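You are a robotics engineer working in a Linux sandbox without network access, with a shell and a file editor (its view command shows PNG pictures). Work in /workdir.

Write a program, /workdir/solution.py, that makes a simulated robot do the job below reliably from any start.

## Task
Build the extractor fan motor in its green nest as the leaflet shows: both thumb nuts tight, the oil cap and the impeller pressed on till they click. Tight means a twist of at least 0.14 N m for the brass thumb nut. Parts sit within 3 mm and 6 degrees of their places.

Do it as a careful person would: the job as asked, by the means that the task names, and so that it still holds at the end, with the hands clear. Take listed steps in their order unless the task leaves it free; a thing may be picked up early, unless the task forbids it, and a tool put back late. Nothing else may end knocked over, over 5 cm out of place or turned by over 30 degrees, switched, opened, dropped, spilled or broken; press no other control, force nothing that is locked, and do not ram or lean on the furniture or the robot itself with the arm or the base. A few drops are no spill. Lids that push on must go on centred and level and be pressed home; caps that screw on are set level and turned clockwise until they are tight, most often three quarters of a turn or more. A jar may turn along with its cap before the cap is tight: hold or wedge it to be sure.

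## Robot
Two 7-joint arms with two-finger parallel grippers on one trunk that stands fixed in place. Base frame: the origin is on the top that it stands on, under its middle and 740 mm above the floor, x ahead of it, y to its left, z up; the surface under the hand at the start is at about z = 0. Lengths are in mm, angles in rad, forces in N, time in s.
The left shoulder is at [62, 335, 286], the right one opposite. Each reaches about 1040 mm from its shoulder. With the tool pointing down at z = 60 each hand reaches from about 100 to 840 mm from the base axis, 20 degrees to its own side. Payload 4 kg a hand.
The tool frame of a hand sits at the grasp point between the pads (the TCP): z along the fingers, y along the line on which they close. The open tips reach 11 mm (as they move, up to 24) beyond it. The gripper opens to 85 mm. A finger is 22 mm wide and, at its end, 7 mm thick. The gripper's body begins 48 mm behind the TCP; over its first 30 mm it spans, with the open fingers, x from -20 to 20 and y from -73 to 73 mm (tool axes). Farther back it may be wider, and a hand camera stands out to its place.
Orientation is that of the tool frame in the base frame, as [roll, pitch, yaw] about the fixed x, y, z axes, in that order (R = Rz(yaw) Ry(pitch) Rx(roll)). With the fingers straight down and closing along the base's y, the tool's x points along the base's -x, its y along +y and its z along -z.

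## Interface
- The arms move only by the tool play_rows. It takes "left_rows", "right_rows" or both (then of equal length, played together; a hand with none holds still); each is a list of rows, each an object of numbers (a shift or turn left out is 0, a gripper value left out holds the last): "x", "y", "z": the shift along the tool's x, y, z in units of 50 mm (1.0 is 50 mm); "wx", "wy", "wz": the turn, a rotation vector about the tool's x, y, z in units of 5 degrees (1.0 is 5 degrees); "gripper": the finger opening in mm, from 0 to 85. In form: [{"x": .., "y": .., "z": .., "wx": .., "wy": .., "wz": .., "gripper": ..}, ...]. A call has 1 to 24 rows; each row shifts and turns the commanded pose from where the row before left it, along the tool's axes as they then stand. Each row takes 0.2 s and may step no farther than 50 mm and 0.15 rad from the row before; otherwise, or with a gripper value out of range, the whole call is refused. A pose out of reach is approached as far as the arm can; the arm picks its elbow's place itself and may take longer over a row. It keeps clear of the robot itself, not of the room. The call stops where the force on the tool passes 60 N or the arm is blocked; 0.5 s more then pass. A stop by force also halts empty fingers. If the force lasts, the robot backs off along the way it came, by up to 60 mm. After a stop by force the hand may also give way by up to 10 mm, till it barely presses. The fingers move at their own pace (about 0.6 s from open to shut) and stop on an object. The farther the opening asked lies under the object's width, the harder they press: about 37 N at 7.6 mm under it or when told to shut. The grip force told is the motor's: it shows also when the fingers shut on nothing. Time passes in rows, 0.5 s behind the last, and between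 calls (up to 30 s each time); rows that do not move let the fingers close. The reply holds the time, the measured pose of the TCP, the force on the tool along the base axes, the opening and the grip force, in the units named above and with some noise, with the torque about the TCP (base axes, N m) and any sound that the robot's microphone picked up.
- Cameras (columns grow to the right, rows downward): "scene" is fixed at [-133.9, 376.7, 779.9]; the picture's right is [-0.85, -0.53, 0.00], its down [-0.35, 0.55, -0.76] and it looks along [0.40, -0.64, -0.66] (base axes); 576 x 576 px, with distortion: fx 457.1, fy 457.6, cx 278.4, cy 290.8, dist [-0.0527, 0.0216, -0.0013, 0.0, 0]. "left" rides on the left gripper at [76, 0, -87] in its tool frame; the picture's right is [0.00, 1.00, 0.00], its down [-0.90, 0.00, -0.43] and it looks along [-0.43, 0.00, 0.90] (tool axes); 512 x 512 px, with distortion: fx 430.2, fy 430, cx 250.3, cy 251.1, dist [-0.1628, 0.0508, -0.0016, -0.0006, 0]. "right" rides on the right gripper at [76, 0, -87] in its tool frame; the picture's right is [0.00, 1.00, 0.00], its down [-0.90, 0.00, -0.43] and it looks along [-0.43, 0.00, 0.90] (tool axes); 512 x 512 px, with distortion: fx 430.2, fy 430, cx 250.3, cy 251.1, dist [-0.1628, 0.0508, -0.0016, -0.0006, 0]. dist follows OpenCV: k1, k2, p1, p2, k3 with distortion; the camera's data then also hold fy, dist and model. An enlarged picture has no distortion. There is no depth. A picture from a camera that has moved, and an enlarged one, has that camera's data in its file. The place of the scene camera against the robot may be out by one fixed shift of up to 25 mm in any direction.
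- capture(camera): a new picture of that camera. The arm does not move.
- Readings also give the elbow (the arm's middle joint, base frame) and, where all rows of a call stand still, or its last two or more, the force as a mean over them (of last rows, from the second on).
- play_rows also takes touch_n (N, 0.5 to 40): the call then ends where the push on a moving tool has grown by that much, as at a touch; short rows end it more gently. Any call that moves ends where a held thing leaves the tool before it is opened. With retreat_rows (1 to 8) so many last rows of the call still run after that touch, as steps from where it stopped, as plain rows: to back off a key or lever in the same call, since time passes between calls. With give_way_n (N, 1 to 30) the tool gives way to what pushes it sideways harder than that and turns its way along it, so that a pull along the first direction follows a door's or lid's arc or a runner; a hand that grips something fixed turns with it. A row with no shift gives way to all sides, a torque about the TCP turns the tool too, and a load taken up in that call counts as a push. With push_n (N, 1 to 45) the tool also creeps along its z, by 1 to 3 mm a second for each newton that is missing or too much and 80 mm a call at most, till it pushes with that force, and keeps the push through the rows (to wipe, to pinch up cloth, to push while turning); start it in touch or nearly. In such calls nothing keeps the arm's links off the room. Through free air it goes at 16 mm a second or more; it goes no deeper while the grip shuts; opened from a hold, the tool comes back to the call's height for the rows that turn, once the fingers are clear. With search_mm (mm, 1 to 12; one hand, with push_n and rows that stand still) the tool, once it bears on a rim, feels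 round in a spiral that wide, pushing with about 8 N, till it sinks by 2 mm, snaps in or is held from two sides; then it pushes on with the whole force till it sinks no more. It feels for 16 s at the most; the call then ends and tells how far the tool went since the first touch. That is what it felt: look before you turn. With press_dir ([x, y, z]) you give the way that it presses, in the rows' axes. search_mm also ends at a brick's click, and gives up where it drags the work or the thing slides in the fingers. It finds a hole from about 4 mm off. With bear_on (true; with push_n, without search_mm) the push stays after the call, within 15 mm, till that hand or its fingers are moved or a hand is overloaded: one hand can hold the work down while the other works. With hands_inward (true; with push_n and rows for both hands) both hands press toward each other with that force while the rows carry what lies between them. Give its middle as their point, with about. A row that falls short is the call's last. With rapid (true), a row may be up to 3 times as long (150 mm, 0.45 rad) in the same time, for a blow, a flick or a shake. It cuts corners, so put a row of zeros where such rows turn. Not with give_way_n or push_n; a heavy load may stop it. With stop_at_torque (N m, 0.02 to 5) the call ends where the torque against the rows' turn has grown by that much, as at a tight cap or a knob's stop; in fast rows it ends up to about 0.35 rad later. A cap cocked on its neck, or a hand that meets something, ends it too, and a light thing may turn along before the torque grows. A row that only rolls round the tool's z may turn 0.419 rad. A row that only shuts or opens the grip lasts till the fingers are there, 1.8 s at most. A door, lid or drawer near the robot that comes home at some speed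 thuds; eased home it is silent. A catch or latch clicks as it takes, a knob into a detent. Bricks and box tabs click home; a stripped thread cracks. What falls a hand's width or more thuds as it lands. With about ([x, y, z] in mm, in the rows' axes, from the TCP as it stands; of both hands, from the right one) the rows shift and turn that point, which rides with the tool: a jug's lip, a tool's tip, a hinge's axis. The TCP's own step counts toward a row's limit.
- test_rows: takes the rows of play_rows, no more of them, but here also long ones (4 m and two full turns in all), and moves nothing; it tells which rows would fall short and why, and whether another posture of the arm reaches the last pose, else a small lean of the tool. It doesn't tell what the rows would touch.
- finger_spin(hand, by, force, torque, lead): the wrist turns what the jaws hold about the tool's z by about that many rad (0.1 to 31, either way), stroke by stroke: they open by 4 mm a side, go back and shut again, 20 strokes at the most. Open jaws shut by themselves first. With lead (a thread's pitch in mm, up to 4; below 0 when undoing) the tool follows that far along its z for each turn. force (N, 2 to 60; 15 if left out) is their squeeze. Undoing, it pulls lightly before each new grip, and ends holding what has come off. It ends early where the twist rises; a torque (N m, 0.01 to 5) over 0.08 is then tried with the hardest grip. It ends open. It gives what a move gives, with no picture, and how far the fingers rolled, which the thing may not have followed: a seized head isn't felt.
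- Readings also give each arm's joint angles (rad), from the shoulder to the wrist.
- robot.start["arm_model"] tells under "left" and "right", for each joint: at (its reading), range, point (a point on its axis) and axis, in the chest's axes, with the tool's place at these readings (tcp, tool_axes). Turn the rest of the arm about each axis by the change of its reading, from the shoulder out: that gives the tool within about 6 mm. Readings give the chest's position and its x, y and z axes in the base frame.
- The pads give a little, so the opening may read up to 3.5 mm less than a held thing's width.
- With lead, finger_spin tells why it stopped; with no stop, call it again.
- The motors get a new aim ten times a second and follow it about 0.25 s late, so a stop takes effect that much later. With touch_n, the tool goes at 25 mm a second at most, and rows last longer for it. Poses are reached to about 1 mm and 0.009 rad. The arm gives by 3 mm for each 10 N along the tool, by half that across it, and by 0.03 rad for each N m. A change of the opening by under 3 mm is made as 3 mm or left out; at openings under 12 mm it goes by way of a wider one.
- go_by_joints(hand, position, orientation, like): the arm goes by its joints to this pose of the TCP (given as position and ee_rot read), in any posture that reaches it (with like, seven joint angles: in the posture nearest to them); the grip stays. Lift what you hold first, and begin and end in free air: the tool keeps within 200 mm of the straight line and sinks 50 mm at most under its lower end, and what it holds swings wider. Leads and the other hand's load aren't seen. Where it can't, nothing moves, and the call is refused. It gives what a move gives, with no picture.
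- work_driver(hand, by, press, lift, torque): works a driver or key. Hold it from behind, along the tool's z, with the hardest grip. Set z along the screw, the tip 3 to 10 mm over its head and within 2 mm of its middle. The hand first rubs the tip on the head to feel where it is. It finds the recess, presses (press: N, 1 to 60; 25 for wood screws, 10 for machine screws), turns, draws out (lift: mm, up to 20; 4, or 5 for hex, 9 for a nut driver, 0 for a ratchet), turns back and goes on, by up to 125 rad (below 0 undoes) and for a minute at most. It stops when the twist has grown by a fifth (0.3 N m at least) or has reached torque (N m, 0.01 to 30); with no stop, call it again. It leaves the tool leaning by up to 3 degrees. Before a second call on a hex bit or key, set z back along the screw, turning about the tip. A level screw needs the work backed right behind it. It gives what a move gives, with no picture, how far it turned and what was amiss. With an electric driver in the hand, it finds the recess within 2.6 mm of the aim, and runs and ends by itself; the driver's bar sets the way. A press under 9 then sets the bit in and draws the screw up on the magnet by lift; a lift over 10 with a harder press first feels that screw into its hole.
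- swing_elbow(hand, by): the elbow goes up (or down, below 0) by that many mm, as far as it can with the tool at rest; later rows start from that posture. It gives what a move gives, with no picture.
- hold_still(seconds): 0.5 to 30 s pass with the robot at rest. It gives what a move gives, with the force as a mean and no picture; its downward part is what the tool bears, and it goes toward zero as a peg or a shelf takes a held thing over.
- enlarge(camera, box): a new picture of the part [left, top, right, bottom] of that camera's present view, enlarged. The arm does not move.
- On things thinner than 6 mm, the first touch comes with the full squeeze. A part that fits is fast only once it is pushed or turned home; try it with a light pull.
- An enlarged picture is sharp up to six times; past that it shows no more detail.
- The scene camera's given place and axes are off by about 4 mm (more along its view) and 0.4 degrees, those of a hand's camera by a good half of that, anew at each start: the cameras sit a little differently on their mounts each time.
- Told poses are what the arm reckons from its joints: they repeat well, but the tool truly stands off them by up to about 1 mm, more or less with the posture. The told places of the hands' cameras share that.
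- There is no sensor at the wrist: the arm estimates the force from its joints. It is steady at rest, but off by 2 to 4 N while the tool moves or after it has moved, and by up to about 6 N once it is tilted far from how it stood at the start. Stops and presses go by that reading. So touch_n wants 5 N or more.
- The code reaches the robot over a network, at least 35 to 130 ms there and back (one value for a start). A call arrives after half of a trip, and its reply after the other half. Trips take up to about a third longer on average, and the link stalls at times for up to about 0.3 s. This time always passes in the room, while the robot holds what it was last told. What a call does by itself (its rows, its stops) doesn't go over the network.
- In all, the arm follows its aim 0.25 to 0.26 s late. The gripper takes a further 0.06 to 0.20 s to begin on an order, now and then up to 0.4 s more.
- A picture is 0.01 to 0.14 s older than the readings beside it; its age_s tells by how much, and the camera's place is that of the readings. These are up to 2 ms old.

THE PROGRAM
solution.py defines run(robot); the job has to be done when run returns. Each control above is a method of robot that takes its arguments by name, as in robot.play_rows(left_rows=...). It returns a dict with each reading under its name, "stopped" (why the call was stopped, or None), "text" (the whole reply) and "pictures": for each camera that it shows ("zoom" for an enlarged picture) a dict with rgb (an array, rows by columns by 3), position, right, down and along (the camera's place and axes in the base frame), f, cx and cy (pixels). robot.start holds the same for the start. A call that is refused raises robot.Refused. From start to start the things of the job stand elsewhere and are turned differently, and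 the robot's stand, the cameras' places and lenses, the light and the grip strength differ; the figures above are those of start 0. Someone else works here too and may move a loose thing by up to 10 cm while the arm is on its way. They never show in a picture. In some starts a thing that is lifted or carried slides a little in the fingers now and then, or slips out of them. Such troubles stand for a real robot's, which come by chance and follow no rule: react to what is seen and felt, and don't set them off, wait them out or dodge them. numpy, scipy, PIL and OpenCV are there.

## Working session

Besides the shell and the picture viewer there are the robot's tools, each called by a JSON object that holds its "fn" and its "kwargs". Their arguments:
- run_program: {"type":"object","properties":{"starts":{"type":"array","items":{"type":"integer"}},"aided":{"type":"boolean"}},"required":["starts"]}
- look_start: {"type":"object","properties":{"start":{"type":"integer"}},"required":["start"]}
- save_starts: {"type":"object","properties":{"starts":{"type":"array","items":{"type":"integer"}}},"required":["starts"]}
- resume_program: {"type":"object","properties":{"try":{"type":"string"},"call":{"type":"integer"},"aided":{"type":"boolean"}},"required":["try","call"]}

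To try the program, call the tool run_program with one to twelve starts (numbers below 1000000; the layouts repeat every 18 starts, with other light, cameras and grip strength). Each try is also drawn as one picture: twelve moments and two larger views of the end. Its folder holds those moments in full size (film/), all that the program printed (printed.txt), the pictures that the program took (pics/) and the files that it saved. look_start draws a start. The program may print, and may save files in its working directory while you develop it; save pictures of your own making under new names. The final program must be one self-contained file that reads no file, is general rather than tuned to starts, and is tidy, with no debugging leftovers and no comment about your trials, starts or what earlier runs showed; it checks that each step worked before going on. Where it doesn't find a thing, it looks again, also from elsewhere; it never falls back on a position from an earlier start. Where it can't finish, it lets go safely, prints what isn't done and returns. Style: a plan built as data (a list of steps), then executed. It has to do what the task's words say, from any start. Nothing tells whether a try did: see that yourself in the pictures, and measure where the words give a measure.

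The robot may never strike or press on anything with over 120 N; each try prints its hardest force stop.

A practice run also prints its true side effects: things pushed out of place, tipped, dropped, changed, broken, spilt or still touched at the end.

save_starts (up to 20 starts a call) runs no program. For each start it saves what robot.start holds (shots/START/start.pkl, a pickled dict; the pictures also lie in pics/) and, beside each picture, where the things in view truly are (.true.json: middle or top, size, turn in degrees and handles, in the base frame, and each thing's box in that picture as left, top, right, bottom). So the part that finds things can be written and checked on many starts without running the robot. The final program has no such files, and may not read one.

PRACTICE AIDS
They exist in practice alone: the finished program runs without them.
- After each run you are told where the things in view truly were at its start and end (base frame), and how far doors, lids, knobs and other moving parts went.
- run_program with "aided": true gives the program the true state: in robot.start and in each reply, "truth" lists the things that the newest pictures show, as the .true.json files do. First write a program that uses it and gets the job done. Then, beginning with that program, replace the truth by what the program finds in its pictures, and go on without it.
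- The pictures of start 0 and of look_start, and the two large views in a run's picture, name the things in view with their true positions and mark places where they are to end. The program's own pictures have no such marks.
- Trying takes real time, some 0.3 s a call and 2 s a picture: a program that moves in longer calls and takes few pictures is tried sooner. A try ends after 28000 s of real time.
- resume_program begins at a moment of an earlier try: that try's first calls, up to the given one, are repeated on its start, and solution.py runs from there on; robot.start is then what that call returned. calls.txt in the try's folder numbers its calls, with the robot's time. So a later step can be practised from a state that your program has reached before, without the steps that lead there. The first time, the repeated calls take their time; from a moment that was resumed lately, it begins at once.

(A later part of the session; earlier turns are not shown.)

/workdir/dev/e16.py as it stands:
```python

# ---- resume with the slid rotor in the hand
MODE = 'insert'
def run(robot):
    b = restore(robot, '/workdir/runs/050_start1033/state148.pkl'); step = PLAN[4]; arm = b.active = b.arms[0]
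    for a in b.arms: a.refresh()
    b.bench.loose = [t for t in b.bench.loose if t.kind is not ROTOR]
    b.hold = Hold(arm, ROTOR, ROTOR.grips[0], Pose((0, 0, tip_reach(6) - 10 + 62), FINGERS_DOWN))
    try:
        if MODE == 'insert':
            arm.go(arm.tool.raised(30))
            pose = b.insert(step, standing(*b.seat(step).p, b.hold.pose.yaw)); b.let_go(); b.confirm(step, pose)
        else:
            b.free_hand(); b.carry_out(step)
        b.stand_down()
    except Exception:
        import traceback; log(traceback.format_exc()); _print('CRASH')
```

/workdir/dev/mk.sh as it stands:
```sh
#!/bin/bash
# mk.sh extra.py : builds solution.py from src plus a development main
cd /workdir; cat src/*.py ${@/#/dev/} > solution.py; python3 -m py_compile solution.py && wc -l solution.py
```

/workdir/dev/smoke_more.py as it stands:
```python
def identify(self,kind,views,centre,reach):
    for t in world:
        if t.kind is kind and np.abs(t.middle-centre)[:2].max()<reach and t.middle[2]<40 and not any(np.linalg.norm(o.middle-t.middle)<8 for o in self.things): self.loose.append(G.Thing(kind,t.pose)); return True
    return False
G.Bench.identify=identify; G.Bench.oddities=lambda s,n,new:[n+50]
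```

```bash
cd /workdir && sed -E 's/ +/ /g' runs/051_start1033/log.txt | cut -c1-150; sed -i "s/^MODE = 'insert'/MODE = 'lay'/" dev/e16.py; dev/mk.sh dbg.py full.py e16.py
```

```text
insert rotor [121s]
 fit001 see_held rotor score 0.20 moved [ 3.28 0.92 -1.76] turned [ 0.08 0.03 -0. ] at [ 378.84 -304.34 105.11]
 fit002 see_held rotor score 0.21 moved [ 5.8 1.16 -1.33] turned [ 0.2 -0.23 0.67] at [ 381.58 -304.01 105.55]
 fit003 see_held rotor score 0.23 moved [ 3.79 1.21 -2.65] turned [ 0.51 -1.12 0.07] at [ 380.31 -303.7 100.23]
 fit004 see_held rotor score 0.25 moved [ 4.35 1.2 -1.68] turned [0.34 0.45 0.03] at [ 379.57 -303.85 97.2 ]
 fit005 see_held rotor score 0.26 moved [ 2.83 1.43 -1.12] turned [0.74 0.67 0.1 ] at [ 377.86 -303.29 93.77]
 fit006 see_held rotor score 0.27 moved [ 1.25 1.63 -0.86] turned [1.15 1.1 0.57] at [ 375.92 -302.76 90.04]
 fit007 see_held rotor score 0.39 moved [-1.94 1.98 -8.58] turned [ 2.21 -2.1 1.43] at [ 375.36 -301.5 78.36]
 fit008 see_held rotor score 0.42 moved [-3.07 2.21 -7.35] turned [ 2.45 -0.94 3.81] at [ 373.23 -301.08 75.58]
 fit009 see_held rotor score 0.49 moved [-4.41 2.43 -6.76] turned [2.89 0.43 4.45] at [ 370.72 -300.54 72.18]
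 fit010 see_held rotor score 0.51 moved [-4.63 2.51 -3.62] turned [2.69 1.96 2.27] at [ 369.28 -300.64 71.35]
 fit011 see_held rotor score 0.50 moved [-4.69 2.68 -0.01] turned [ 1.81 2.85 -0.26] at [ 368.55 -301.15 70.97]
 fit012 see_held rotor score 0.49 moved [-4.78 2.81 3.61] turned [ 1.22 3.55 -0.5 ] at [ 367.88 -301.5 70.6 ]
 fit013 see_held rotor score 0.12 moved [ 4.27 3.15 -2.59] turned [ 0.58 -0.6 -0.05] at [ 371.09 -301.88 104.94]
 fit014 see_held rotor score 0.17 moved [ 4.08 2.33 -3.62] turned [ 1.86 -1.87 -0.14] at [ 371.36 -301.65 99.84]
 fit015 see_held rotor score 0.19 moved [ 3.52 5.1 -2.27] turned [-0.25 -0.06 -0.01] at [ 368.71 -300.63 97.42]
 fit016 see_held rotor score 0.19 moved [ 4.16 3.22 -4.34] turned [0.4 1.62 1.18] at [ 367.38 -302.16 91.63]
 fit017 see_held rotor score 0.25 moved [ 3.49 3.22 -4.85] turned [0.83 1.41 3.47] at [ 366.27 -302.13 87.14]
 fit018 see_held rotor score 0.25 moved [ 3.08 2.73 -6.76] turned [ 2.46 -1.27 4.74] at [ 367.4 -301.37 80.95]
 fit019 see_held rotor score 0.38 moved [ 0.69 2.67 -11.2 ] turned [ 2.89 -4.55 0.86] at [ 367.16 -300.61 72.31]
 fit020 see_held rotor score 0.64 moved [ 1.67 2.71 -9.55] turned [ 2.74 -2. -0.49] at [ 365.47 -300.57 70.2 ]
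 fit021 see_held rotor score 0.70 moved [ 2.25 2.65 -5.78] turned [ 3.09 -1.81 -0.4 ] at [ 365.29 -300.37 70.05]
 fit022 see_held rotor score 0.69 moved [ 2.81 2.68 -2.07] turned [ 3.05 -1.52 -0.16] at [ 365.01 -300.41 69.84]
 fit023 see_held rotor score 0.52 moved [3.19 3.01 1.15] turned [ 1.29 -0.68 0.03] at [ 364.09 -301.57 69.14]
 fit024 see_held rotor score 0.25 moved [ 4.88 0.38 -1.96] turned [-0.7 -0.16 -0.33] at [ 389.87 -305.39 105.59]
 fit025 see_held rotor score 0.28 moved [ 4.11 0.45 -3.24] turned [-0.4 -1.14 -0.44] at [ 390.5 -305.08 100.48]
 fit026 see_held rotor score 0.27 moved [ 3.16 0.56 -0.96] turned [-0.38 1.18 -0.07] at [ 388.24 -304.89 98.53]
 fit027 see_held rotor score 0.28 moved [ 0.81 0.77 -0.51] turned [ 0.12 0.79 -0.08] at [ 386.81 -304.27 95.07]
 fit028 see_held rotor score 0.27 moved [-2.69 1.2 -2.97] turned [1. 0.39 1.4 ] at [ 384.21 -302.93 88.71]
 fit029 see_held rotor score 0.29 moved [-4.96 1.44 -3.07] turned [1.45 0.57 1.65] at [ 382.4 -302.28 84.65]
 fit030 see_held rotor score 0.32 moved [-7.37 1.7 -3.2 ] turned [1.92 1.38 3.02] at [ 379.87 -301.48 80.5 ]
 fit031 see_held rotor score 0.22 moved [-4.44 1.95 3.33] turned [2.01 3.26 0.32] at [ 381.91 -301.45 82.9 ]
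 fit032 see_held rotor score 0.18 moved [-5.96 1.61 1.27] turned [1.5 1.95 0.28] at [ 382.07 -302.2 76.98]
 fit033 see_held rotor score 0.12 moved [-5.26 -1.8 -0.05] turned [-1.64 -2.14 -0.12] at [ 386.72 -308.21 72.19]
 fit034 see_held rotor score 0.14 moved [-4.73 -5.2 -0.4 ] turned [ 0.51 -2.74 0.06] at [ 388.35 -309.82 67.98]
 fit035 see_held rotor score 0.41 moved [-2.82 5.36 1.93] turned [ 0.32 0.81 -0.09] at [ 350.9 -300.12 112.89]
 fit036 see_held rotor score 0.39 moved [-3.58 5.4 2.06] turned [ 0.31 0.46 -0.18] at [ 349.05 -300.09 109.15]
 fit037 see_held rotor score 0.38 moved [-4.19 5.45 1.97] turned [ 0.36 0.45 -0.1 ] at [ 347.06 -300.05 105.3 ]
 fit038 see_held rotor score 0.38 moved [-3.55 5.51 3.46] turned [ 0.4 1.23 -0.18] at [ 345.73 -299.96 103.27]
 fit039 see_held rotor score 0.20 moved [-4.16 -0.38 2.79] turned [-0.05 0.26 0.01] at [ 344.5 -306.28 98.55]
 fit040 see_held rotor score 0.34 moved [-4.66 5.63 1.3 ] turned [ 0.38 3.5 -0.4 ] at [ 340.14 -299.83 94.32]
 fit041 see_held rotor score 0.04 moved [-4.14 -3.53 3.21] turned [-0.22 1.46 0.09] at [ 340.85 -309.64 91.82]
 fit042 see_held rotor score 0.07 moved [-3.27 -4.54 3.15] turned [-0.26 1.48 0.34] at [ 340.34 -310.78 88.01]
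 fit043 see_held rotor score 0.18 moved [ 1.78 0.54 -1.98] turned [ 0.91 -0.74 -0.5 ] at [ 345.74 -304.57 78.47]
 fit044 see_held rotor score 0.24 moved [ 0.98 0.64 -3.7 ] turned [ 1.06 -0.34 -0.18] at [ 343.25 -304.48 73.11]
 fit045 see_held rotor score 0.23 moved [ 1.31 0.62 -1.95] turned [ 0.97 -0.59 -0.36] at [ 342.4 -304.54 71.03]
 fit046 see_held rotor score 0.24 moved [ 3.84 -0.96 0.65] turned [-0.61 2.82 -0.16] at [ 398.49 -306.42 110.46]
 fit047 see_held rotor score 0.21 moved [ 0.18 -0.05 -0.17] turned [-0.65 -0.14 -0.19] at [ 398.52 -305.53 106.66]
 fit048 see_held rotor score 0.21 moved [-2.39 0.11 1.1 ] turned [-0.36 -0.04 -0.39] at [ 397.25 -305.17 104.15]
 fit049 see_held rotor score 0.24 moved [-4.55 0.18 2.84] turned [-0.01 1.16 -0.32] at [ 395.52 -304.78 101.8 ]
 fit050 see_held rotor score 0.14 moved [-5.97 1.26 0.49] turned [1.87 1.92 0.67] at [ 394.86 -301.94 95.53]
 fit051 see_held rotor score 0.11 moved [-4.09 -2.88 0.62] turned [-0.3 -3.16 -0.11] at [ 402.07 -307.96 93.34]
 fit052 see_held rotor score 0.16 moved [-6.36 1.75 -1.4 ] turned [ 2.61 -4.01 0.98] at [ 401.79 -300.73 87.92]
 fit053 see_held rotor score 0.21 moved [ 3.44 4.8 -2.48] turned [-0.96 -0.45 -0.35] at [ 410.26 -300.82 81.89]
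 fit054 see_held rotor score 0.19 moved [ 1.39 4.17 -0.74] turned [-0.13 -1.12 -0.06] at [ 410.1 -300.69 80.08]
 fit055 see_held rotor score 0.17 moved [ 0.4 5.26 -0.07] turned [-0.54 -1.92 -0.19] at [ 411.09 -299.94 77.22]
 fit056 see_held rotor score 0.20 moved [ 0.04 4.77 -0.23] turned [-1.55 -0.5 -0.56] at [ 411. -301.28 72.9 ]
 fit057 see_held rotor score 0.73 moved [-0.2 -0.02 -0.4 ] turned [ 0.23 -0.17 -0. ] at [ 365.23 -300.2 69.64]
 fit058 see_assembly nest+4 score 0.59 moved [ 0.6 1.13 -0.45] turned [-0.07 -0.02 0.46] at [ 375.97 -303.35 -0.08]
 fit059 see_assembly studded bracket+3 score 0.58 moved [ 0. -0.05 0.03] turned [-0.12 -0.17 0.09] at [ 376.18 -304.1 10.1 ]
 fit060 see_held rotor score 0.73 moved [-0.03 -0.35 0.44] turned [0.02 0.05 0. ] at [ 376.56 -304.4 61.4 ]
 fit061 see_assembly nest+4 score 0.58 moved [0.03 0.09 0.47] turned [ 0.11 0.16 -0.18] at [ 375.95 -303.19 0.42]
 fit062 see_assembly studded bracket+3 score 0.55 moved [ 0.01 -0.01 0.02] turned [-0.07 -0.13 0.08] at [ 376.27 -304.01 10.62]
 hover [-0.54 0.44 38.58]
 t=229.3 row 18 (right hand): the force on the tool changed by as much as was asked
 gap True [ 0.02 -0.93 -0.1 ]
confirm rotor [140s]
 fit063 see_assembly nest+4 score 0.62 moved [-0.27 0.14 0.29] turned [ 0.14 0.13 -0.09] at [ 375.63 -302.99 0.75]
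 fit064 see_assembly studded bracket+3 score 0.61 moved [0.06 0.07 0.01] turned [-0.02 -0.15 0.03] at [ 376.13 -303.78 10.94]
 fit065 confirm rotor score 0.74 moved [-0.87 -0.35 -0.8 ] turned [ 0.03 -0.17 0.01] at [ 375.3 -304.23 16.14]
 fit066 confirm rotor score 0.72 moved [ 0.05 0. -0. ] turned [ 0.01 -0.04 -0. ] at [ 375.39 -304.22 16.94]
 confirm rotor 0.0 [ 0.32 -0.65 -0. ]
2342 solution.py
```

{"fn": "resume_program", "kwargs": {"try": "049_start1033", "call": 155, "aided": true}}

```text
start 1033: the program ran to its end; ended at 287 s after 50 calls; force stops 0; side effects: none; picture: runs/052_start1033/film.png
truly, at the start (base frame, mm): studded bracket middle [247.0, -34.0, 36.0], turned -174.0 degrees; bronze bush middle [154.0, -278.0, 9.0], turned 55.0 degrees; stator core middle [342.0, -164.0, 8.0], turned 44.0 degrees; field coil middle [359.0, -73.0, 17.0], turned 4.0 degrees; small cage rotor middle [245.0, -121.0, 48.0], turned 62.0 degrees; shaft spacer middle [499.0, -303.0, 5.0], turned 114.0 degrees; bridge bracket middle [239.0, -442.0, 14.0], turned 102.0 degrees; bronze bush middle [193.0, -218.0, 9.0], turned -35.0 degrees; felt oil ring middle [462.0, -158.0, 4.0], turned -58.0 degrees; brass thumb nut middle [547.0, -315.0, 10.0], turned -12.0 degrees; brass thumb nut middle [302.0, -292.0, 10.0], turned -37.0 degrees; oil cap middle [112.0, -452.0, 10.0], turned 178.0 degrees; impeller middle [451.0, -473.0, 12.0], turned 6.0 degrees; domed wire guard middle [405.0, 77.0, 30.0], turned -90.0 degrees; rotor block middle [520.0, -255.0, 10.0], turned -90.0 degrees; chrome trim ring middle [565.0, 60.0, 5.0], turned -90.0 degrees
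truly, at the end (base frame, mm): studded bracket middle [376.0, -305.0, 46.0], turned -90.0 degrees; bronze bush middle [154.0, -278.0, 9.0], turned 55.0 degrees; stator core middle [388.0, -304.0, 44.0], turned -89.0 degrees; field coil middle [417.0, -304.0, 46.0], turned -89.0 degrees; small cage rotor middle [376.0, -305.0, 64.0], turned 2.0 degrees; shaft spacer middle [499.0, -303.0, 5.0], turned 114.0 degrees; bridge bracket middle [239.0, -442.0, 14.0], turned 102.0 degrees; brass thumb nut middle [547.0, -315.0, 10.0], turned -12.0 degrees; brass thumb nut middle [302.0, -292.0, 10.0], turned -37.0 degrees; oil cap middle [112.0, -452.0, 10.0], turned 178.0 degrees; impeller middle [451.0, -473.0, 12.0], turned 6.0 degrees; push-on retainer middle [250.0, 235.0, 8.0], turned -90.0 degrees; push-on retainer middle [250.0, 188.0, 8.0], turned -90.0 degrees; steel clamp disc middle [250.0, 365.0, 6.0], turned -90.0 degrees; push-on retainer middle [250.0, 141.0, 8.0], turned -90.0 degrees; propeller hub middle [250.0, 445.0, 7.0], turned -90.0 degrees
```

```bash
cd /workdir && grep -v '  fit' runs/052_start1033/log.txt | sed -E 's/ +/ /g' | cut -c1-150; grep -n "" dev/e15.py | head -0
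```

```text
lay_down [7s]
#### checkpoint 160 rotor
inspect rotor [ 360. -160. 46.] [15s]
 id01 True [([361.0, -160.0, 48.0], 0, 0.61)] true [([360.0, -160.0, 48.0], 0, 27.0)] 9s
pick rotor at [ 361. -160. 48.] tilt 0 right lean 0 w 6 open 18 [38s]
insert rotor [48s]
 hover [ 0.38 0.17 38.58]
 t=275.0 row 18 (right hand): the force on the tool changed by as much as was asked
 gap True [0.34 0.46 0.28]
confirm rotor [65s]
 confirm rotor 0.0 [-0.27 0.37 -0. ]
```

```bash
cd /workdir; cat src/*.py > solution.py; awk 'length>120' solution.py; rm -f tmp/smoke/log.txt; (OMP_NUM_THREADS=1 timeout 400 python3 dev/smoke.py 7 6 0.01 > tmp/s2.txt 2>&1 &); OMP_NUM_THREADS=1 timeout 400 python3 dev/smoke.py 1 7 0.01 | tail -2; sleep 45; tail -2 tmp/s2.txt; rm -rf backup/src_053; cp -r src backup/src_053; cp solution.py backup/solution_053.py
```

```text
oil cap: the left arm was stopped:             the held thing left
The motor is built.
Stopped: the oil cap could not be built in.
Not built in: oil cap, impeller.
```

{"fn": "run_program", "kwargs": {"starts": [1038,1039,1040,1041,1042,1043,1044,1045,1046,1047,1048,1049]}}

```text
start 1038: the program ran to its end; ended at 956 s after 559 calls; force stops 0; side effects: none; picture: runs/053_start1038/film.png
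truly, at the start (base frame, mm): bronze bush middle [410.0, -312.0, 9.0], turned 6.0 degrees; stator core middle [350.0, -80.0, 8.0], turned 86.0 degrees; field coil middle [442.0, -103.0, 17.0], turned 174.0 degrees; small cage rotor middle [326.0, -306.0, 48.0], turned 91.0 degrees; shaft spacer middle [283.0, -371.0, 5.0], turned 144.0 degrees; bridge bracket middle [141.0, -246.0, 14.0], turned 96.0 degrees; bronze bush middle [310.0, 52.0, 9.0], turned -100.0 degrees; felt oil ring middle [291.0, -265.0, 4.0], turned 76.0 degrees; brass thumb nut middle [284.0, -227.0, 10.0], turned 2.0 degrees; brass thumb nut middle [359.0, -370.0, 10.0], turned -135.0 degrees; oil cap middle [242.0, -136.0, 10.0], turned -65.0 degrees; impeller middle [502.0, -318.0, 12.0], turned -158.0 degrees; rotor block middle [520.0, -155.0, 10.0], turned -90.0 degrees; domed wire guard middle [405.0, 177.0, 30.0], turned -90.0 degrees; centre cap middle [250.0, 120.0, 10.0], turned -90.0 degrees; chrome trim ring middle [565.0, 160.0, 5.0], turned -90.0 degrees
truly, at the end (base frame, mm): studded bracket middle [375.0, -205.0, 46.0], turned -91.0 degrees; stator core middle [388.0, -205.0, 44.0], turned -91.0 degrees; field coil middle [416.0, -205.0, 46.0], turned -91.0 degrees; small cage rotor middle [375.0, -205.0, 64.0], turned 93.0 degrees; bridge bracket middle [375.0, -205.0, 65.0], turned -91.0 degrees; bronze bush middle [376.0, -205.0, 78.0], turned -119.0 degrees; felt oil ring middle [376.0, -205.0, 91.0], turned -179.0 degrees; brass thumb nut middle [375.0, -237.0, 81.0], turned -44.0 degrees; brass thumb nut middle [375.0, -173.0, 81.0], turned 139.0 degrees; oil cap middle [375.0, -205.0, 89.0], turned -54.0 degrees; impeller middle [374.0, -206.0, 111.0], turned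 -161.0 degrees; push-on retainer middle [250.0, 288.0, 8.0], turned -90.0 degrees; push-on retainer middle [250.0, 241.0, 8.0], turned -90.0 degrees; domed wire guard middle [405.0, 177.0, 30.0], turned -90.0 degrees; push-on retainer middle [250.0, 335.0, 8.0], turned -90.0 degrees; push-on retainer middle [250.0, 194.0, 8.0], turned -90.0 degrees
stator core: the right arm was stopped: stopped in row 8 (right hand): the held thing left the tool; the commanded pose is now the measured one
field coil: the right arm was stopped: stopped in row 3 (right hand): the held thing left the tool; the commanded pose is now the measured one
second thumb nut: the right arm was stopped: stopped in row 9 (right hand): the held thing left the tool; the commanded pose is now the measured one
The motor is built.

start 1039: the program ran to its end; ended at 1269 s after 769 calls; force stops 0; side effects: none; picture: runs/053_start1039/film.png
truly, at the start (base frame, mm): studded bracket middle [200.0, -192.0, 36.0], turned 45.0 degrees; bronze bush middle [463.0, -335.0, 9.0], turned -24.0 degrees; stator core middle [287.0, -84.0, 8.0], turned -9.0 degrees; field coil middle [460.0, -142.0, 17.0], turned -146.0 degrees; small cage rotor middle [529.0, -169.0, 48.0], turned 24.0 degrees; shaft spacer middle [307.0, -279.0, 5.0], turned 95.0 degrees; bridge bracket middle [425.0, -204.0, 14.0], turned 178.0 degrees; bronze bush middle [480.0, -65.0, 9.0], turned 145.0 degrees; felt oil ring middle [303.0, -318.0, 4.0], turned 24.0 degrees; brass thumb nut middle [181.0, -394.0, 10.0], turned -130.0 degrees; brass thumb nut middle [292.0, -382.0, 10.0], turned 60.0 degrees; oil cap middle [241.0, -338.0, 10.0], turned -61.0 degrees; impeller middle [524.0, -440.0, 12.0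], turned 177.0 degrees; domed wire guard middle [405.0, 77.0, 30.0], turned -90.0 degrees; chrome trim ring middle [565.0, 60.0, 5.0], turned -90.0 degrees; yellow duster middle [521.0, -878.0, 21.0], its own corners [[612.0, -792.0, 1.0], [529.0, -857.0, 2.0], [585.0, -998.0, 1.0], [414.0, -835.0, 1.0]], 25% lying open
truly, at the end (base frame, mm): studded bracket middle [375.0, -305.0, 46.0], turned 90.0 degrees; stator core middle [387.0, -306.0, 44.0], turned -90.0 degrees; field coil middle [415.0, -306.0, 46.0], turned -91.0 degrees; small cage rotor middle [375.0, -305.0, 64.0], turned 9.0 degrees; bridge bracket middle [375.0, -306.0, 65.0], turned -90.0 degrees; bronze bush middle [375.0, -305.0, 78.0], turned 163.0 degrees; felt oil ring middle [303.0, -318.0, 4.0], turned 24.0 degrees; brass thumb nut middle [375.0, -273.0, 81.0], turned -62.0 degrees; brass thumb nut middle [375.0, -337.0, 81.0], turned -44.0 degrees; oil cap middle [241.0, -338.0, 10.0], turned -61.0 degrees; impeller middle [524.0, -440.0, 12.0], turned 177.0 degrees; push-on retainer middle [250.0, 188.0, 8.0], turned -90.0 degrees; push-on retainer middle [250.0, 141.0, 8.0], turned -90.0 degrees; domed wire guard middle [405.0, 77.0, 30.0], turned -90.0 degrees; push-on retainer middle [250.0, 94.0, 8.0], turned -90.0 degrees
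stator core: the stator core is no longer where it was
felt ring: the felt ring is no longer where it was
felt ring: the felt ring is no longer where it was
felt ring: the fingers did not close on the felt ring as they should
felt ring: the fingers did not close on the felt ring as they should
felt ring: the fingers did not close on the felt ring as they should
felt ring: the felt ring is no longer where it was
felt ring: the felt ring is no longer where it was
felt ring: the felt ring is no longer where it was
felt ring: the felt ring is no longer where it was
felt ring: the felt ring is no longer where it was
felt ring: the felt ring is no longer where it was
felt ring: the felt ring is no longer where it was
Stopped: the felt ring could not be built in.
Not built in: felt ring, oil cap, impeller.

start 1040: the program ran to its end; ended at 734 s after 458 calls; force stops 0; side effects: none; picture: runs/053_start1040/film.png
truly, at the start (base frame, mm): studded bracket middle [193.0, -346.0, 36.0], turned -41.0 degrees; bronze bush middle [291.0, -135.0, 9.0], turned -47.0 degrees; stator core middle [307.0, 5.0, 8.0], turned 72.0 degrees; field coil middle [186.0, -55.0, 17.0], turned -169.0 degrees; small cage rotor middle [266.0, -224.0, 48.0], turned 153.0 degrees; shaft spacer middle [251.0, -268.0, 5.0], turned 82.0 degrees; bridge bracket middle [171.0, -236.0, 14.0], turned 160.0 degrees; bronze bush middle [404.0, -15.0, 9.0], turned -55.0 degrees; felt oil ring middle [507.0, -260.0, 4.0], turned -17.0 degrees; brass thumb nut middle [420.0, -360.0, 10.0], turned 143.0 degrees; brass thumb nut middle [509.0, -218.0, 10.0], turned 95.0 degrees; oil cap middle [347.0, -368.0, 10.0], turned -3.0 degrees; impeller middle [486.0, -19.0, 12.0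], turned -180.0 degrees; extractor motor leaflet middle [684.0, -134.0, 133.0], turned -85.0 degrees; rotor block middle [520.0, -155.0, 10.0], turned -90.0 degrees; domed wire guard middle [405.0, 177.0, 30.0], turned -90.0 degrees
truly, at the end (base frame, mm): studded bracket middle [375.0, -205.0, 46.0], turned 90.0 degrees; stator core middle [387.0, -206.0, 44.0], turned -90.0 degrees; field coil middle [415.0, -206.0, 46.0], turned -90.0 degrees; small cage rotor middle [375.0, -205.0, 64.0], turned 124.0 degrees; bridge bracket middle [375.0, -206.0, 65.0], turned -90.0 degrees; bronze bush middle [375.0, -205.0, 78.0], turned -27.0 degrees; felt oil ring middle [375.0, -205.0, 91.0], turned -30.0 degrees; brass thumb nut middle [375.0, -173.0, 81.0], turned -180.0 degrees; brass thumb nut middle [375.0, -237.0, 81.0], turned 62.0 degrees; oil cap middle [375.0, -206.0, 89.0], turned 65.0 degrees; impeller middle [374.0, -206.0, 111.0], turned -161.0 degrees; push-on retainer middle [250.0, 288.0, 8.0], turned -90.0 degrees; domed wire guard middle [405.0, 177.0, 30.0], turned -90.0 degrees; push-on retainer middle [250.0, 241.0, 8.0], turned -90.0 degrees; push-on retainer middle [250.0, 335.0, 8.0], turned -90.0 degrees; push-on retainer middle [250.0, 194.0, 8.0], turned -90.0 degrees
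lower bush: the fingers did not close on the bronze bush as they should
The motor is built.

start 1041: the program ran to its end; ended at 768 s after 460 calls; force stops 0; side effects: none; picture: runs/053_start1041/film.png
truly, at the start (base frame, mm): studded bracket middle [288.0, -51.0, 36.0], turned -7.0 degrees; bronze bush middle [153.0, 73.0, 9.0], turned 53.0 degrees; stator core middle [106.0, -156.0, 8.0], turned -172.0 degrees; field coil middle [405.0, 19.0, 17.0], turned 21.0 degrees; small cage rotor middle [214.0, -131.0, 48.0], turned 0.0 degrees; shaft spacer middle [258.0, -157.0, 5.0], turned 64.0 degrees; bridge bracket middle [125.0, -251.0, 14.0], turned -15.0 degrees; bronze bush middle [242.0, 104.0, 9.0], turned -82.0 degrees; felt oil ring middle [413.0, -144.0, 4.0], turned 159.0 degrees; brass thumb nut middle [350.0, -257.0, 10.0], turned -142.0 degrees; brass thumb nut middle [368.0, -355.0, 10.0], turned 176.0 degrees; oil cap middle [211.0, -268.0, 10.0], turned -87.0 degrees; impeller middle [448.0, -238.0, 12.0], turned -37.0 degrees; rotor block middle [470.0, -105.0, 10.0], turned -90.0 degrees; extractor motor leaflet middle [645.0, -125.0, 133.0], turned -95.0 degrees; yellow duster middle [471.0, -728.0, 21.0], its own corners [[562.0, -643.0, 1.0], [478.0, -707.0, 2.0], [534.0, -849.0, 1.0], [363.0, -685.0, 1.0]], 25% lying open
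truly, at the end (base frame, mm): studded bracket middle [325.0, -155.0, 46.0], turned 90.0 degrees; stator core middle [338.0, -155.0, 44.0], turned -90.0 degrees; field coil middle [366.0, -156.0, 46.0], turned -90.0 degrees; small cage rotor middle [325.0, -156.0, 64.0], turned -31.0 degrees; shaft spacer middle [325.0, -155.0, 60.0], turned -80.0 degrees; bridge bracket middle [325.0, -156.0, 65.0], turned -90.0 degrees; bronze bush middle [325.0, -156.0, 22.0], turned -88.0 degrees; felt oil ring middle [326.0, -155.0, 91.0], turned 157.0 degrees; brass thumb nut middle [325.0, -187.0, 81.0], turned -170.0 degrees; brass thumb nut middle [325.0, -123.0, 81.0], turned -78.0 degrees; oil cap middle [325.0, -155.0, 88.0], turned -27.0 degrees; impeller middle [327.0, -156.0, 111.0], turned -17.0 degrees; domed wire guard middle [355.0, 227.0, 30.0], turned -90.0 degrees; centre cap middle [200.0, 170.0, 10.0], turned -90.0 degrees; chrome trim ring middle [515.0, 210.0, 5.0], turned -90.0 degrees; yellow duster middle [471.0, -728.0, 21.0], its own corners [[562.0, -643.0, 1.0], [478.0, -707.0, 2.0], [534.0, -849.0, 1.0], [363.0, -685.0, 1.0]], 25% lying open
The motor is built.

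start 1042: the program ran to its end; ended at 750 s after 455 calls; force stops 0; side effects: none; picture: runs/053_start1042/film.png
truly, at the start (base frame, mm): studded bracket middle [302.0, -135.0, 36.0], turned -134.0 degrees; bronze bush middle [484.0, -199.0, 9.0], turned -94.0 degrees; stator core middle [171.0, -276.0, 8.0], turned -102.0 degrees; field coil middle [297.0, -271.0, 17.0], turned -4.0 degrees; small cage rotor middle [409.0, -491.0, 48.0], turned 56.0 degrees; shaft spacer middle [226.0, -78.0, 5.0], turned 119.0 degrees; bridge bracket middle [291.0, -421.0, 14.0], turned 101.0 degrees; bronze bush middle [550.0, -329.0, 9.0], turned -56.0 degrees; felt oil ring middle [413.0, -177.0, 4.0], turned 45.0 degrees; brass thumb nut middle [307.0, -518.0, 10.0], turned 161.0 degrees; brass thumb nut middle [439.0, -380.0, 11.0], turned 167.0 degrees; oil cap middle [232.0, -356.0, 10.0], turned -155.0 degrees; impeller middle [527.0, -423.0, 12.0], turned -132.0 degrees; chrome trim ring middle [565.0, 60.0, 5.0], turned -90.0 degrees; domed wire guard middle [405.0, 77.0, 30.0], turned -90.0 degrees; rotor block middle [520.0, -255.0, 10.0], turned -90.0 degrees
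truly, at the end (base frame, mm): studded bracket middle [375.0, -305.0, 46.0], turned -90.0 degrees; bronze bush middle [375.0, -306.0, 22.0], turned 4.0 degrees; stator core middle [388.0, -305.0, 44.0], turned -90.0 degrees; field coil middle [416.0, -305.0, 46.0], turned -90.0 degrees; small cage rotor middle [375.0, -305.0, 64.0], turned 85.0 degrees; bridge bracket middle [375.0, -305.0, 65.0], turned 90.0 degrees; bronze bush middle [376.0, -305.0, 78.0], turned -15.0 degrees; felt oil ring middle [376.0, -305.0, 91.0], turned -2.0 degrees; brass thumb nut middle [375.0, -273.0, 81.0], turned -92.0 degrees; brass thumb nut middle [375.0, -337.0, 81.0], turned 103.0 degrees; oil cap middle [375.0, -305.0, 89.0], turned -77.0 degrees; impeller middle [375.0, -307.0, 111.0], turned -89.0 degrees; domed wire guard middle [405.0, 77.0, 30.0], turned -90.0 degrees
studded bracket: the right arm was stopped: stopped in row 1 (right hand): the held thing left the tool; the commanded pose is now the measured one
The motor is built.

start 1043: the program ran to its end; ended at 767 s after 453 calls; force stops 0; side effects: none; picture: runs/053_start1043/film.png
truly, at the start (base frame, mm): studded bracket middle [210.0, -83.0, 36.0], turned -58.0 degrees; bronze bush middle [390.0, -36.0, 9.0], turned -175.0 degrees; stator core middle [518.0, -49.0, 8.0], turned -24.0 degrees; field coil middle [296.0, 9.0, 17.0], turned -27.0 degrees; small cage rotor middle [493.0, -252.0, 48.0], turned 49.0 degrees; shaft spacer middle [460.0, 29.0, 5.0], turned 73.0 degrees; bridge bracket middle [237.0, -227.0, 14.0], turned -65.0 degrees; bronze bush middle [303.0, -357.0, 9.0], turned 85.0 degrees; felt oil ring middle [373.0, -109.0, 4.0], turned -43.0 degrees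; brass thumb nut middle [399.0, -373.0, 10.0], turned 6.0 degrees; brass thumb nut middle [226.0, -332.0, 10.0], turned 74.0 degrees; oil cap middle [169.0, -364.0, 10.0], turned -56.0 degrees; impeller middle [508.0, -347.0, 12.0], turned 96.0 degrees; rotor block middle [520.0, -155.0, 10.0], turned -90.0 degrees; extractor motor leaflet middle [710.0, -186.0, 133.0], turned -90.0 degrees; domed wire guard middle [405.0, 177.0, 30.0], turned -90.0 degrees
truly, at the end (base frame, mm): studded bracket middle [375.0, -205.0, 46.0], turned -90.0 degrees; bronze bush middle [376.0, -205.0, 22.0], turned -150.0 degrees; stator core middle [388.0, -205.0, 44.0], turned -90.0 degrees; field coil middle [417.0, -205.0, 46.0], turned -89.0 degrees; small cage rotor middle [376.0, -205.0, 64.0], turned 51.0 degrees; shaft spacer middle [375.0, -205.0, 60.0], turned 81.0 degrees; bridge bracket middle [376.0, -205.0, 65.0], turned -90.0 degrees; felt oil ring middle [376.0, -205.0, 91.0], turned -119.0 degrees; brass thumb nut middle [375.0, -237.0, 81.0], turned 41.0 degrees; brass thumb nut middle [375.0, -173.0, 81.0], turned 106.0 degrees; oil cap middle [375.0, -205.0, 89.0], turned -98.0 degrees; impeller middle [375.0, -204.0, 111.0], turned 127.0 degrees; push-on retainer middle [250.0, 288.0, 8.0], turned -90.0 degrees; domed wire guard middle [405.0, 177.0, 30.0], turned -90.0 degrees; push-on retainer middle [250.0, 241.0, 8.0], turned -90.0 degrees; push-on retainer middle [250.0, 194.0, 8.0], turned -90.0 degrees
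The motor is built.

start 1044: the program ran to its end; ended at 775 s after 479 calls; force stops 0; side effects: none; picture: runs/053_start1044/film.png
truly, at the start (base frame, mm): studded bracket middle [230.0, 68.0, 36.0], turned 180.0 degrees; bronze bush middle [345.0, 81.0, 9.0], turned 72.0 degrees; stator core middle [280.0, -47.0, 8.0], turned -59.0 degrees; field coil middle [50.0, -160.0, 17.0], turned 110.0 degrees; small cage rotor middle [499.0, -333.0, 48.0], turned -114.0 degrees; shaft spacer middle [344.0, -300.0, 5.0], turned 107.0 degrees; bridge bracket middle [170.0, -193.0, 14.0], turned 86.0 degrees; bronze bush middle [178.0, -66.0, 9.0], turned 2.0 degrees; felt oil ring middle [380.0, -34.0, 4.0], turned 169.0 degrees; brass thumb nut middle [267.0, -268.0, 10.0], turned 167.0 degrees; brass thumb nut middle [432.0, -258.0, 10.0], turned 49.0 degrees; oil cap middle [236.0, -223.0, 10.0], turned -115.0 degrees; impeller middle [464.0, 6.0, 12.0], turned -167.0 degrees; rotor block middle [470.0, -105.0, 10.0], turned -90.0 degrees; domed wire guard middle [355.0, 227.0, 30.0], turned -90.0 degrees; centre cap middle [200.0, 170.0, 10.0], turned -90.0 degrees
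truly, at the end (base frame, mm): studded bracket middle [325.0, -155.0, 46.0], turned -90.0 degrees; bronze bush middle [326.0, -155.0, 78.0], turned 72.0 degrees; stator core middle [338.0, -155.0, 44.0], turned -90.0 degrees; field coil middle [366.0, -154.0, 46.0], turned -89.0 degrees; small cage rotor middle [326.0, -155.0, 64.0], turned -98.0 degrees; bridge bracket middle [326.0, -155.0, 65.0], turned 90.0 degrees; felt oil ring middle [326.0, -155.0, 91.0], turned 128.0 degrees; brass thumb nut middle [325.0, -187.0, 81.0], turned 124.0 degrees; brass thumb nut middle [325.0, -123.0, 81.0], turned 71.0 degrees; oil cap middle [326.0, -155.0, 89.0], turned -97.0 degrees; impeller middle [324.0, -155.0, 111.0], turned -161.0 degrees; domed wire guard middle [355.0, 227.0, 30.0], turned -90.0 degrees; push-on retainer middle [200.0, 291.0, 8.0], turned -90.0 degrees; push-on retainer middle [200.0, 244.0, 8.0], turned -90.0 degrees; centre cap middle [200.0, 170.0, 10.0], turned -90.0 degrees; small fan motor middle [511.0, 320.0, 60.0], turned -90.0 degrees
lower bush: the bronze bush is no longer where it was
The motor is built.

start 1045: the program ran to its end; ended at 851 s after 489 calls; force stops 0; side effects: none; picture: runs/053_start1045/film.png
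truly, at the start (base frame, mm): studded bracket middle [116.0, -162.0, 36.0], turned -87.0 degrees; bronze bush middle [373.0, 75.0, 9.0], turned 66.0 degrees; stator core middle [140.0, 11.0, 8.0], turned 77.0 degrees; field coil middle [257.0, 56.0, 17.0], turned -13.0 degrees; small cage rotor middle [325.0, 40.0, 48.0], turned 34.0 degrees; shaft spacer middle [73.0, -180.0, 5.0], turned 178.0 degrees; bridge bracket middle [259.0, -140.0, 14.0], turned -110.0 degrees; bronze bush middle [165.0, -200.0, 9.0], turned 96.0 degrees; felt oil ring middle [134.0, -310.0, 4.0], turned 72.0 degrees; brass thumb nut middle [227.0, -229.0, 10.0], turned 35.0 degrees; brass thumb nut middle [185.0, -251.0, 10.0], turned 153.0 degrees; oil cap middle [268.0, -20.0, 10.0], turned 164.0 degrees; impeller middle [420.0, -303.0, 12.0], turned -54.0 degrees; extractor motor leaflet middle [618.0, -159.0, 133.0], turned -92.0 degrees; rotor block middle [470.0, -105.0, 10.0], turned -90.0 degrees; yellow duster middle [471.0, -728.0, 21.0], its own corners [[562.0, -643.0, 1.0], [478.0, -707.0, 2.0], [534.0, -849.0, 1.0], [363.0, -685.0, 1.0]], 25% lying open
truly, at the end (base frame, mm): studded bracket middle [325.0, -155.0, 46.0], turned -89.0 degrees; bronze bush middle [325.0, -155.0, 78.0], turned 74.0 degrees; stator core middle [338.0, -155.0, 44.0], turned -89.0 degrees; field coil middle [366.0, -155.0, 46.0], turned -89.0 degrees; small cage rotor middle [325.0, -156.0, 64.0], turned -6.0 degrees; bridge bracket middle [325.0, -155.0, 65.0], turned -89.0 degrees; felt oil ring middle [134.0, -310.0, 4.0], turned 72.0 degrees; brass thumb nut middle [325.0, -187.0, 81.0], turned 54.0 degrees; brass thumb nut middle [325.0, -123.0, 81.0], turned 90.0 degrees; oil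 cap middle [268.0, -20.0, 10.0], turned 164.0 degrees; impeller middle [420.0, -303.0, 12.0], turned -54.0 degrees; domed wire guard middle [355.0, 227.0, 30.0], turned -90.0 degrees; centre cap middle [200.0, 170.0, 10.0], turned -90.0 degrees; chrome trim ring middle [515.0, 210.0, 5.0], turned -90.0 degrees; yellow duster middle [471.0, -728.0, 21.0], its own corners [[562.0, -643.0, 1.0], [478.0, -707.0, 2.0], [534.0, -849.0, 1.0], [363.0, -685.0, 1.0]], 25% lying open
felt ring: the hands cannot get at the felt ring
felt ring: the hands cannot get at the felt ring
felt ring: the hands cannot get at the felt ring
felt ring: the hands cannot get at the felt ring
felt ring: the hands cannot get at the felt ring
felt ring: the hands cannot get at the felt ring
felt ring: the hands cannot get at the felt ring
felt ring: the hands cannot get at the felt ring
felt ring: the hands cannot get at the felt ring
felt ring: the hands cannot get at the felt ring
felt ring: the hands cannot get at the felt ring
felt ring: the hands cannot get at the felt ring
Stopped: the felt ring could not be built in.
Not built in: felt ring, oil cap, impeller.

start 1046: the program ran to its end; ended at 777 s after 461 calls; force stops 0; side effects: none; picture: runs/053_start1046/film.png
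truly, at the start (base frame, mm): studded bracket middle [164.0, -342.0, 36.0], turned 17.0 degrees; bronze bush middle [258.0, -24.0, 9.0], turned 55.0 degrees; stator core middle [525.0, -30.0, 8.0], turned 154.0 degrees; field coil middle [156.0, 2.0, 17.0], turned 130.0 degrees; small cage rotor middle [340.0, -33.0, 48.0], turned -31.0 degrees; shaft spacer middle [243.0, -130.0, 5.0], turned -16.0 degrees; bridge bracket middle [315.0, -346.0, 14.0], turned -112.0 degrees; bronze bush middle [583.0, -233.0, 9.0], turned -19.0 degrees; felt oil ring middle [351.0, -110.0, 4.0], turned -131.0 degrees; brass thumb nut middle [237.0, -345.0, 10.0], turned -162.0 degrees; brass thumb nut middle [294.0, -183.0, 10.0], turned -109.0 degrees; oil cap middle [183.0, -153.0, 10.0], turned -19.0 degrees; impeller middle [442.0, -369.0, 12.0], turned 85.0 degrees; domed wire guard middle [405.0, 177.0, 30.0], turned -90.0 degrees; rotor block middle [520.0, -155.0, 10.0], turned -90.0 degrees; centre cap middle [250.0, 120.0, 10.0], turned -90.0 degrees
truly, at the end (base frame, mm): studded bracket middle [375.0, -204.0, 46.0], turned 90.0 degrees; bronze bush middle [376.0, -204.0, 78.0], turned 45.0 degrees; stator core middle [388.0, -204.0, 44.0], turned -90.0 degrees; field coil middle [417.0, -204.0, 46.0], turned -90.0 degrees; small cage rotor middle [376.0, -204.0, 64.0], turned -73.0 degrees; shaft spacer middle [376.0, -204.0, 60.0], turned -50.0 degrees; bridge bracket middle [376.0, -204.0, 65.0], turned -90.0 degrees; bronze bush middle [376.0, -204.0, 22.0], turned 104.0 degrees; felt oil ring middle [376.0, -204.0, 91.0], turned 153.0 degrees; brass thumb nut middle [375.0, -172.0, 81.0], turned -85.0 degrees; brass thumb nut middle [375.0, -236.0, 81.0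], turned -108.0 degrees; oil cap middle [376.0, -204.0, 89.0], turned -2.0 degrees; impeller middle [374.0, -203.0, 111.0], turned 126.0 degrees; domed wire guard middle [405.0, 177.0, 30.0], turned -90.0 degrees; push-on retainer middle [250.0, 241.0, 8.0], turned -90.0 degrees; push-on retainer middle [250.0, 194.0, 8.0], turned -90.0 degrees
The motor is built.

start 1047: the program ran to its end; ended at 741 s after 456 calls; force stops 0; side effects: none; picture: runs/053_start1047/film.png
truly, at the start (base frame, mm): bronze bush middle [271.0, -252.0, 9.0], turned 53.0 degrees; stator core middle [302.0, -47.0, 8.0], turned 164.0 degrees; field coil middle [155.0, -247.0, 17.0], turned 86.0 degrees; small cage rotor middle [541.0, 30.0, 48.0], turned -87.0 degrees; shaft spacer middle [494.0, -208.0, 5.0], turned 98.0 degrees; bridge bracket middle [162.0, -390.0, 14.0], turned -10.0 degrees; bronze bush middle [514.0, -242.0, 9.0], turned 93.0 degrees; felt oil ring middle [411.0, -372.0, 4.0], turned -12.0 degrees; brass thumb nut middle [187.0, -330.0, 10.0], turned -97.0 degrees; brass thumb nut middle [330.0, -267.0, 10.0], turned -113.0 degrees; oil cap middle [363.0, -335.0, 10.0], turned 156.0 degrees; impeller middle [505.0, -324.0, 12.0], turned -149.0 degrees; domed wire guard middle [405.0, 177.0, 30.0], turned -90.0 degrees; rotor block middle [520.0, -155.0, 10.0], turned -90.0 degrees; centre cap middle [250.0, 120.0, 10.0], turned -90.0 degrees; push-on retainer middle [250.0, 194.0, 8.0], turned -90.0 degrees
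truly, at the end (base frame, mm): studded bracket middle [375.0, -204.0, 46.0], turned -90.0 degrees; bronze bush middle [375.0, -204.0, 22.0], turned 81.0 degrees; stator core middle [388.0, -204.0, 44.0], turned -89.0 degrees; field coil middle [417.0, -203.0, 46.0], turned -89.0 degrees; small cage rotor middle [375.0, -204.0, 64.0], turned -144.0 degrees; shaft spacer middle [375.0, -204.0, 60.0], turned 32.0 degrees; bridge bracket middle [375.0, -204.0, 65.0], turned 91.0 degrees; bronze bush middle [376.0, -204.0, 78.0], turned 80.0 degrees; brass thumb nut middle [375.0, -172.0, 81.0], turned -66.0 degrees; brass thumb nut middle [375.0, -236.0, 81.0], turned -96.0 degrees; oil cap middle [375.0, -204.0, 89.0], turned -147.0 degrees; impeller middle [374.0, -204.0, 111.0], turned -161.0 degrees; push-on retainer middle [250.0, 288.0, 8.0], turned -90.0 degrees; domed wire guard middle [405.0, 177.0, 30.0], turned -90.0 degrees; push-on retainer middle [250.0, 241.0, 8.0], turned -90.0 degrees; push-on retainer middle [250.0, 335.0, 8.0], turned -90.0 degrees
The motor is built.

start 1048: the program ran to its end; ended at 807 s after 478 calls; force stops 0; side effects: none; picture: runs/053_start1048/film.png
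truly, at the start (base frame, mm): studded bracket middle [176.0, -299.0, 36.0], turned -156.0 degrees; bronze bush middle [482.0, -21.0, 9.0], turned 23.0 degrees; stator core middle [288.0, -29.0, 8.0], turned -89.0 degrees; field coil middle [367.0, -66.0, 17.0], turned 111.0 degrees; small cage rotor middle [557.0, -214.0, 48.0], turned 93.0 degrees; shaft spacer middle [251.0, -342.0, 5.0], turned -25.0 degrees; bridge bracket middle [366.0, -287.0, 14.0], turned 170.0 degrees; bronze bush middle [288.0, -213.0, 9.0], turned 102.0 degrees; felt oil ring middle [468.0, -185.0, 4.0], turned -24.0 degrees; brass thumb nut middle [228.0, -393.0, 10.0], turned 129.0 degrees; brass thumb nut middle [533.0, -267.0, 10.0], turned -124.0 degrees; oil cap middle [314.0, -360.0, 10.0], turned 88.0 degrees; impeller middle [501.0, -355.0, 12.0], turned -176.0 degrees; domed wire guard middle [405.0, 177.0, 30.0], turned -90.0 degrees; rotor block middle [520.0, -155.0, 10.0], turned -90.0 degrees; centre cap middle [250.0, 120.0, 10.0], turned -90.0 degrees
truly, at the end (base frame, mm): studded bracket middle [375.0, -205.0, 46.0], turned -90.0 degrees; bronze bush middle [375.0, -205.0, 78.0], turned 41.0 degrees; stator core middle [387.0, -205.0, 44.0], turned -89.0 degrees; field coil middle [416.0, -205.0, 46.0], turned -89.0 degrees; small cage rotor middle [375.0, -205.0, 64.0], turned 82.0 degrees; bridge bracket middle [375.0, -205.0, 65.0], turned -89.0 degrees; bronze bush middle [375.0, -205.0, 22.0], turned 129.0 degrees; felt oil ring middle [375.0, -205.0, 91.0], turned -30.0 degrees; brass thumb nut middle [375.0, -173.0, 81.0], turned 148.0 degrees; brass thumb nut middle [375.0, -237.0, 81.0], turned -91.0 degrees; oil cap middle [375.0, -205.0, 89.0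], turned 152.0 degrees; impeller middle [374.0, -205.0, 111.0], turned -161.0 degrees; push-on retainer middle [250.0, 288.0, 8.0], turned -90.0 degrees; domed wire guard middle [405.0, 177.0, 30.0], turned -90.0 degrees; push-on retainer middle [250.0, 241.0, 8.0], turned -90.0 degrees; push-on retainer middle [250.0, 194.0, 8.0], turned -90.0 degrees
second thumb nut: the thumb nut is no longer where it was
The motor is built.

start 1049: the program ran to its end; ended at 847 s after 512 calls; force stops 0; side effects: none; picture: runs/053_start1049/film.png
truly, at the start (base frame, mm): studded bracket middle [277.0, -209.0, 36.0], turned 66.0 degrees; bronze bush middle [485.0, -297.0, 9.0], turned 93.0 degrees; stator core middle [201.0, -428.0, 8.0], turned -131.0 degrees; field coil middle [355.0, -246.0, 17.0], turned 9.0 degrees; small cage rotor middle [340.0, -510.0, 48.0], turned -70.0 degrees; shaft spacer middle [417.0, -277.0, 5.0], turned -59.0 degrees; bridge bracket middle [332.0, -569.0, 14.0], turned 10.0 degrees; bronze bush middle [286.0, -350.0, 9.0], turned -16.0 degrees; felt oil ring middle [189.0, -577.0, 4.0], turned -129.0 degrees; brass thumb nut middle [465.0, -482.0, 10.0], turned -21.0 degrees; brass thumb nut middle [100.0, -572.0, 10.0], turned 144.0 degrees; oil cap middle [107.0, -470.0, 10.0], turned 80.0 degrees; impeller middle [513.0, -495.0, 12.0], turned -91.0 degrees; chrome trim ring middle [565.0, -40.0, 5.0], turned -90.0 degrees; small fan motor middle [561.0, 70.0, 60.0], turned -90.0 degrees; domed wire guard middle [405.0, -23.0, 30.0], turned -90.0 degrees
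truly, at the end (base frame, mm): studded bracket middle [375.0, -405.0, 46.0], turned 90.0 degrees; bronze bush middle [376.0, -405.0, 78.0], turned 93.0 degrees; stator core middle [388.0, -405.0, 44.0], turned -90.0 degrees; field coil middle [416.0, -405.0, 46.0], turned -90.0 degrees; small cage rotor middle [376.0, -405.0, 64.0], turned -39.0 degrees; shaft spacer middle [376.0, -404.0, 60.0], turned -74.0 degrees; bridge bracket middle [375.0, -405.0, 65.0], turned -90.0 degrees; brass thumb nut middle [375.0, -373.0, 81.0], turned 130.0 degrees; brass thumb nut middle [375.0, -437.0, 81.0], turned 96.0 degrees; oil cap middle [375.0, -405.0, 89.0], turned 133.0 degrees; impeller middle [375.0, -406.0, 111.0], turned -89.0 degrees; dished wire guard middle [405.0, 433.0, 27.0], turned -90.0 degrees; push-on retainer middle [250.0, 88.0, 8.0], turned -90.0 degrees
field coil: the fingers did not close on the field coil as they should
The motor is built.
```

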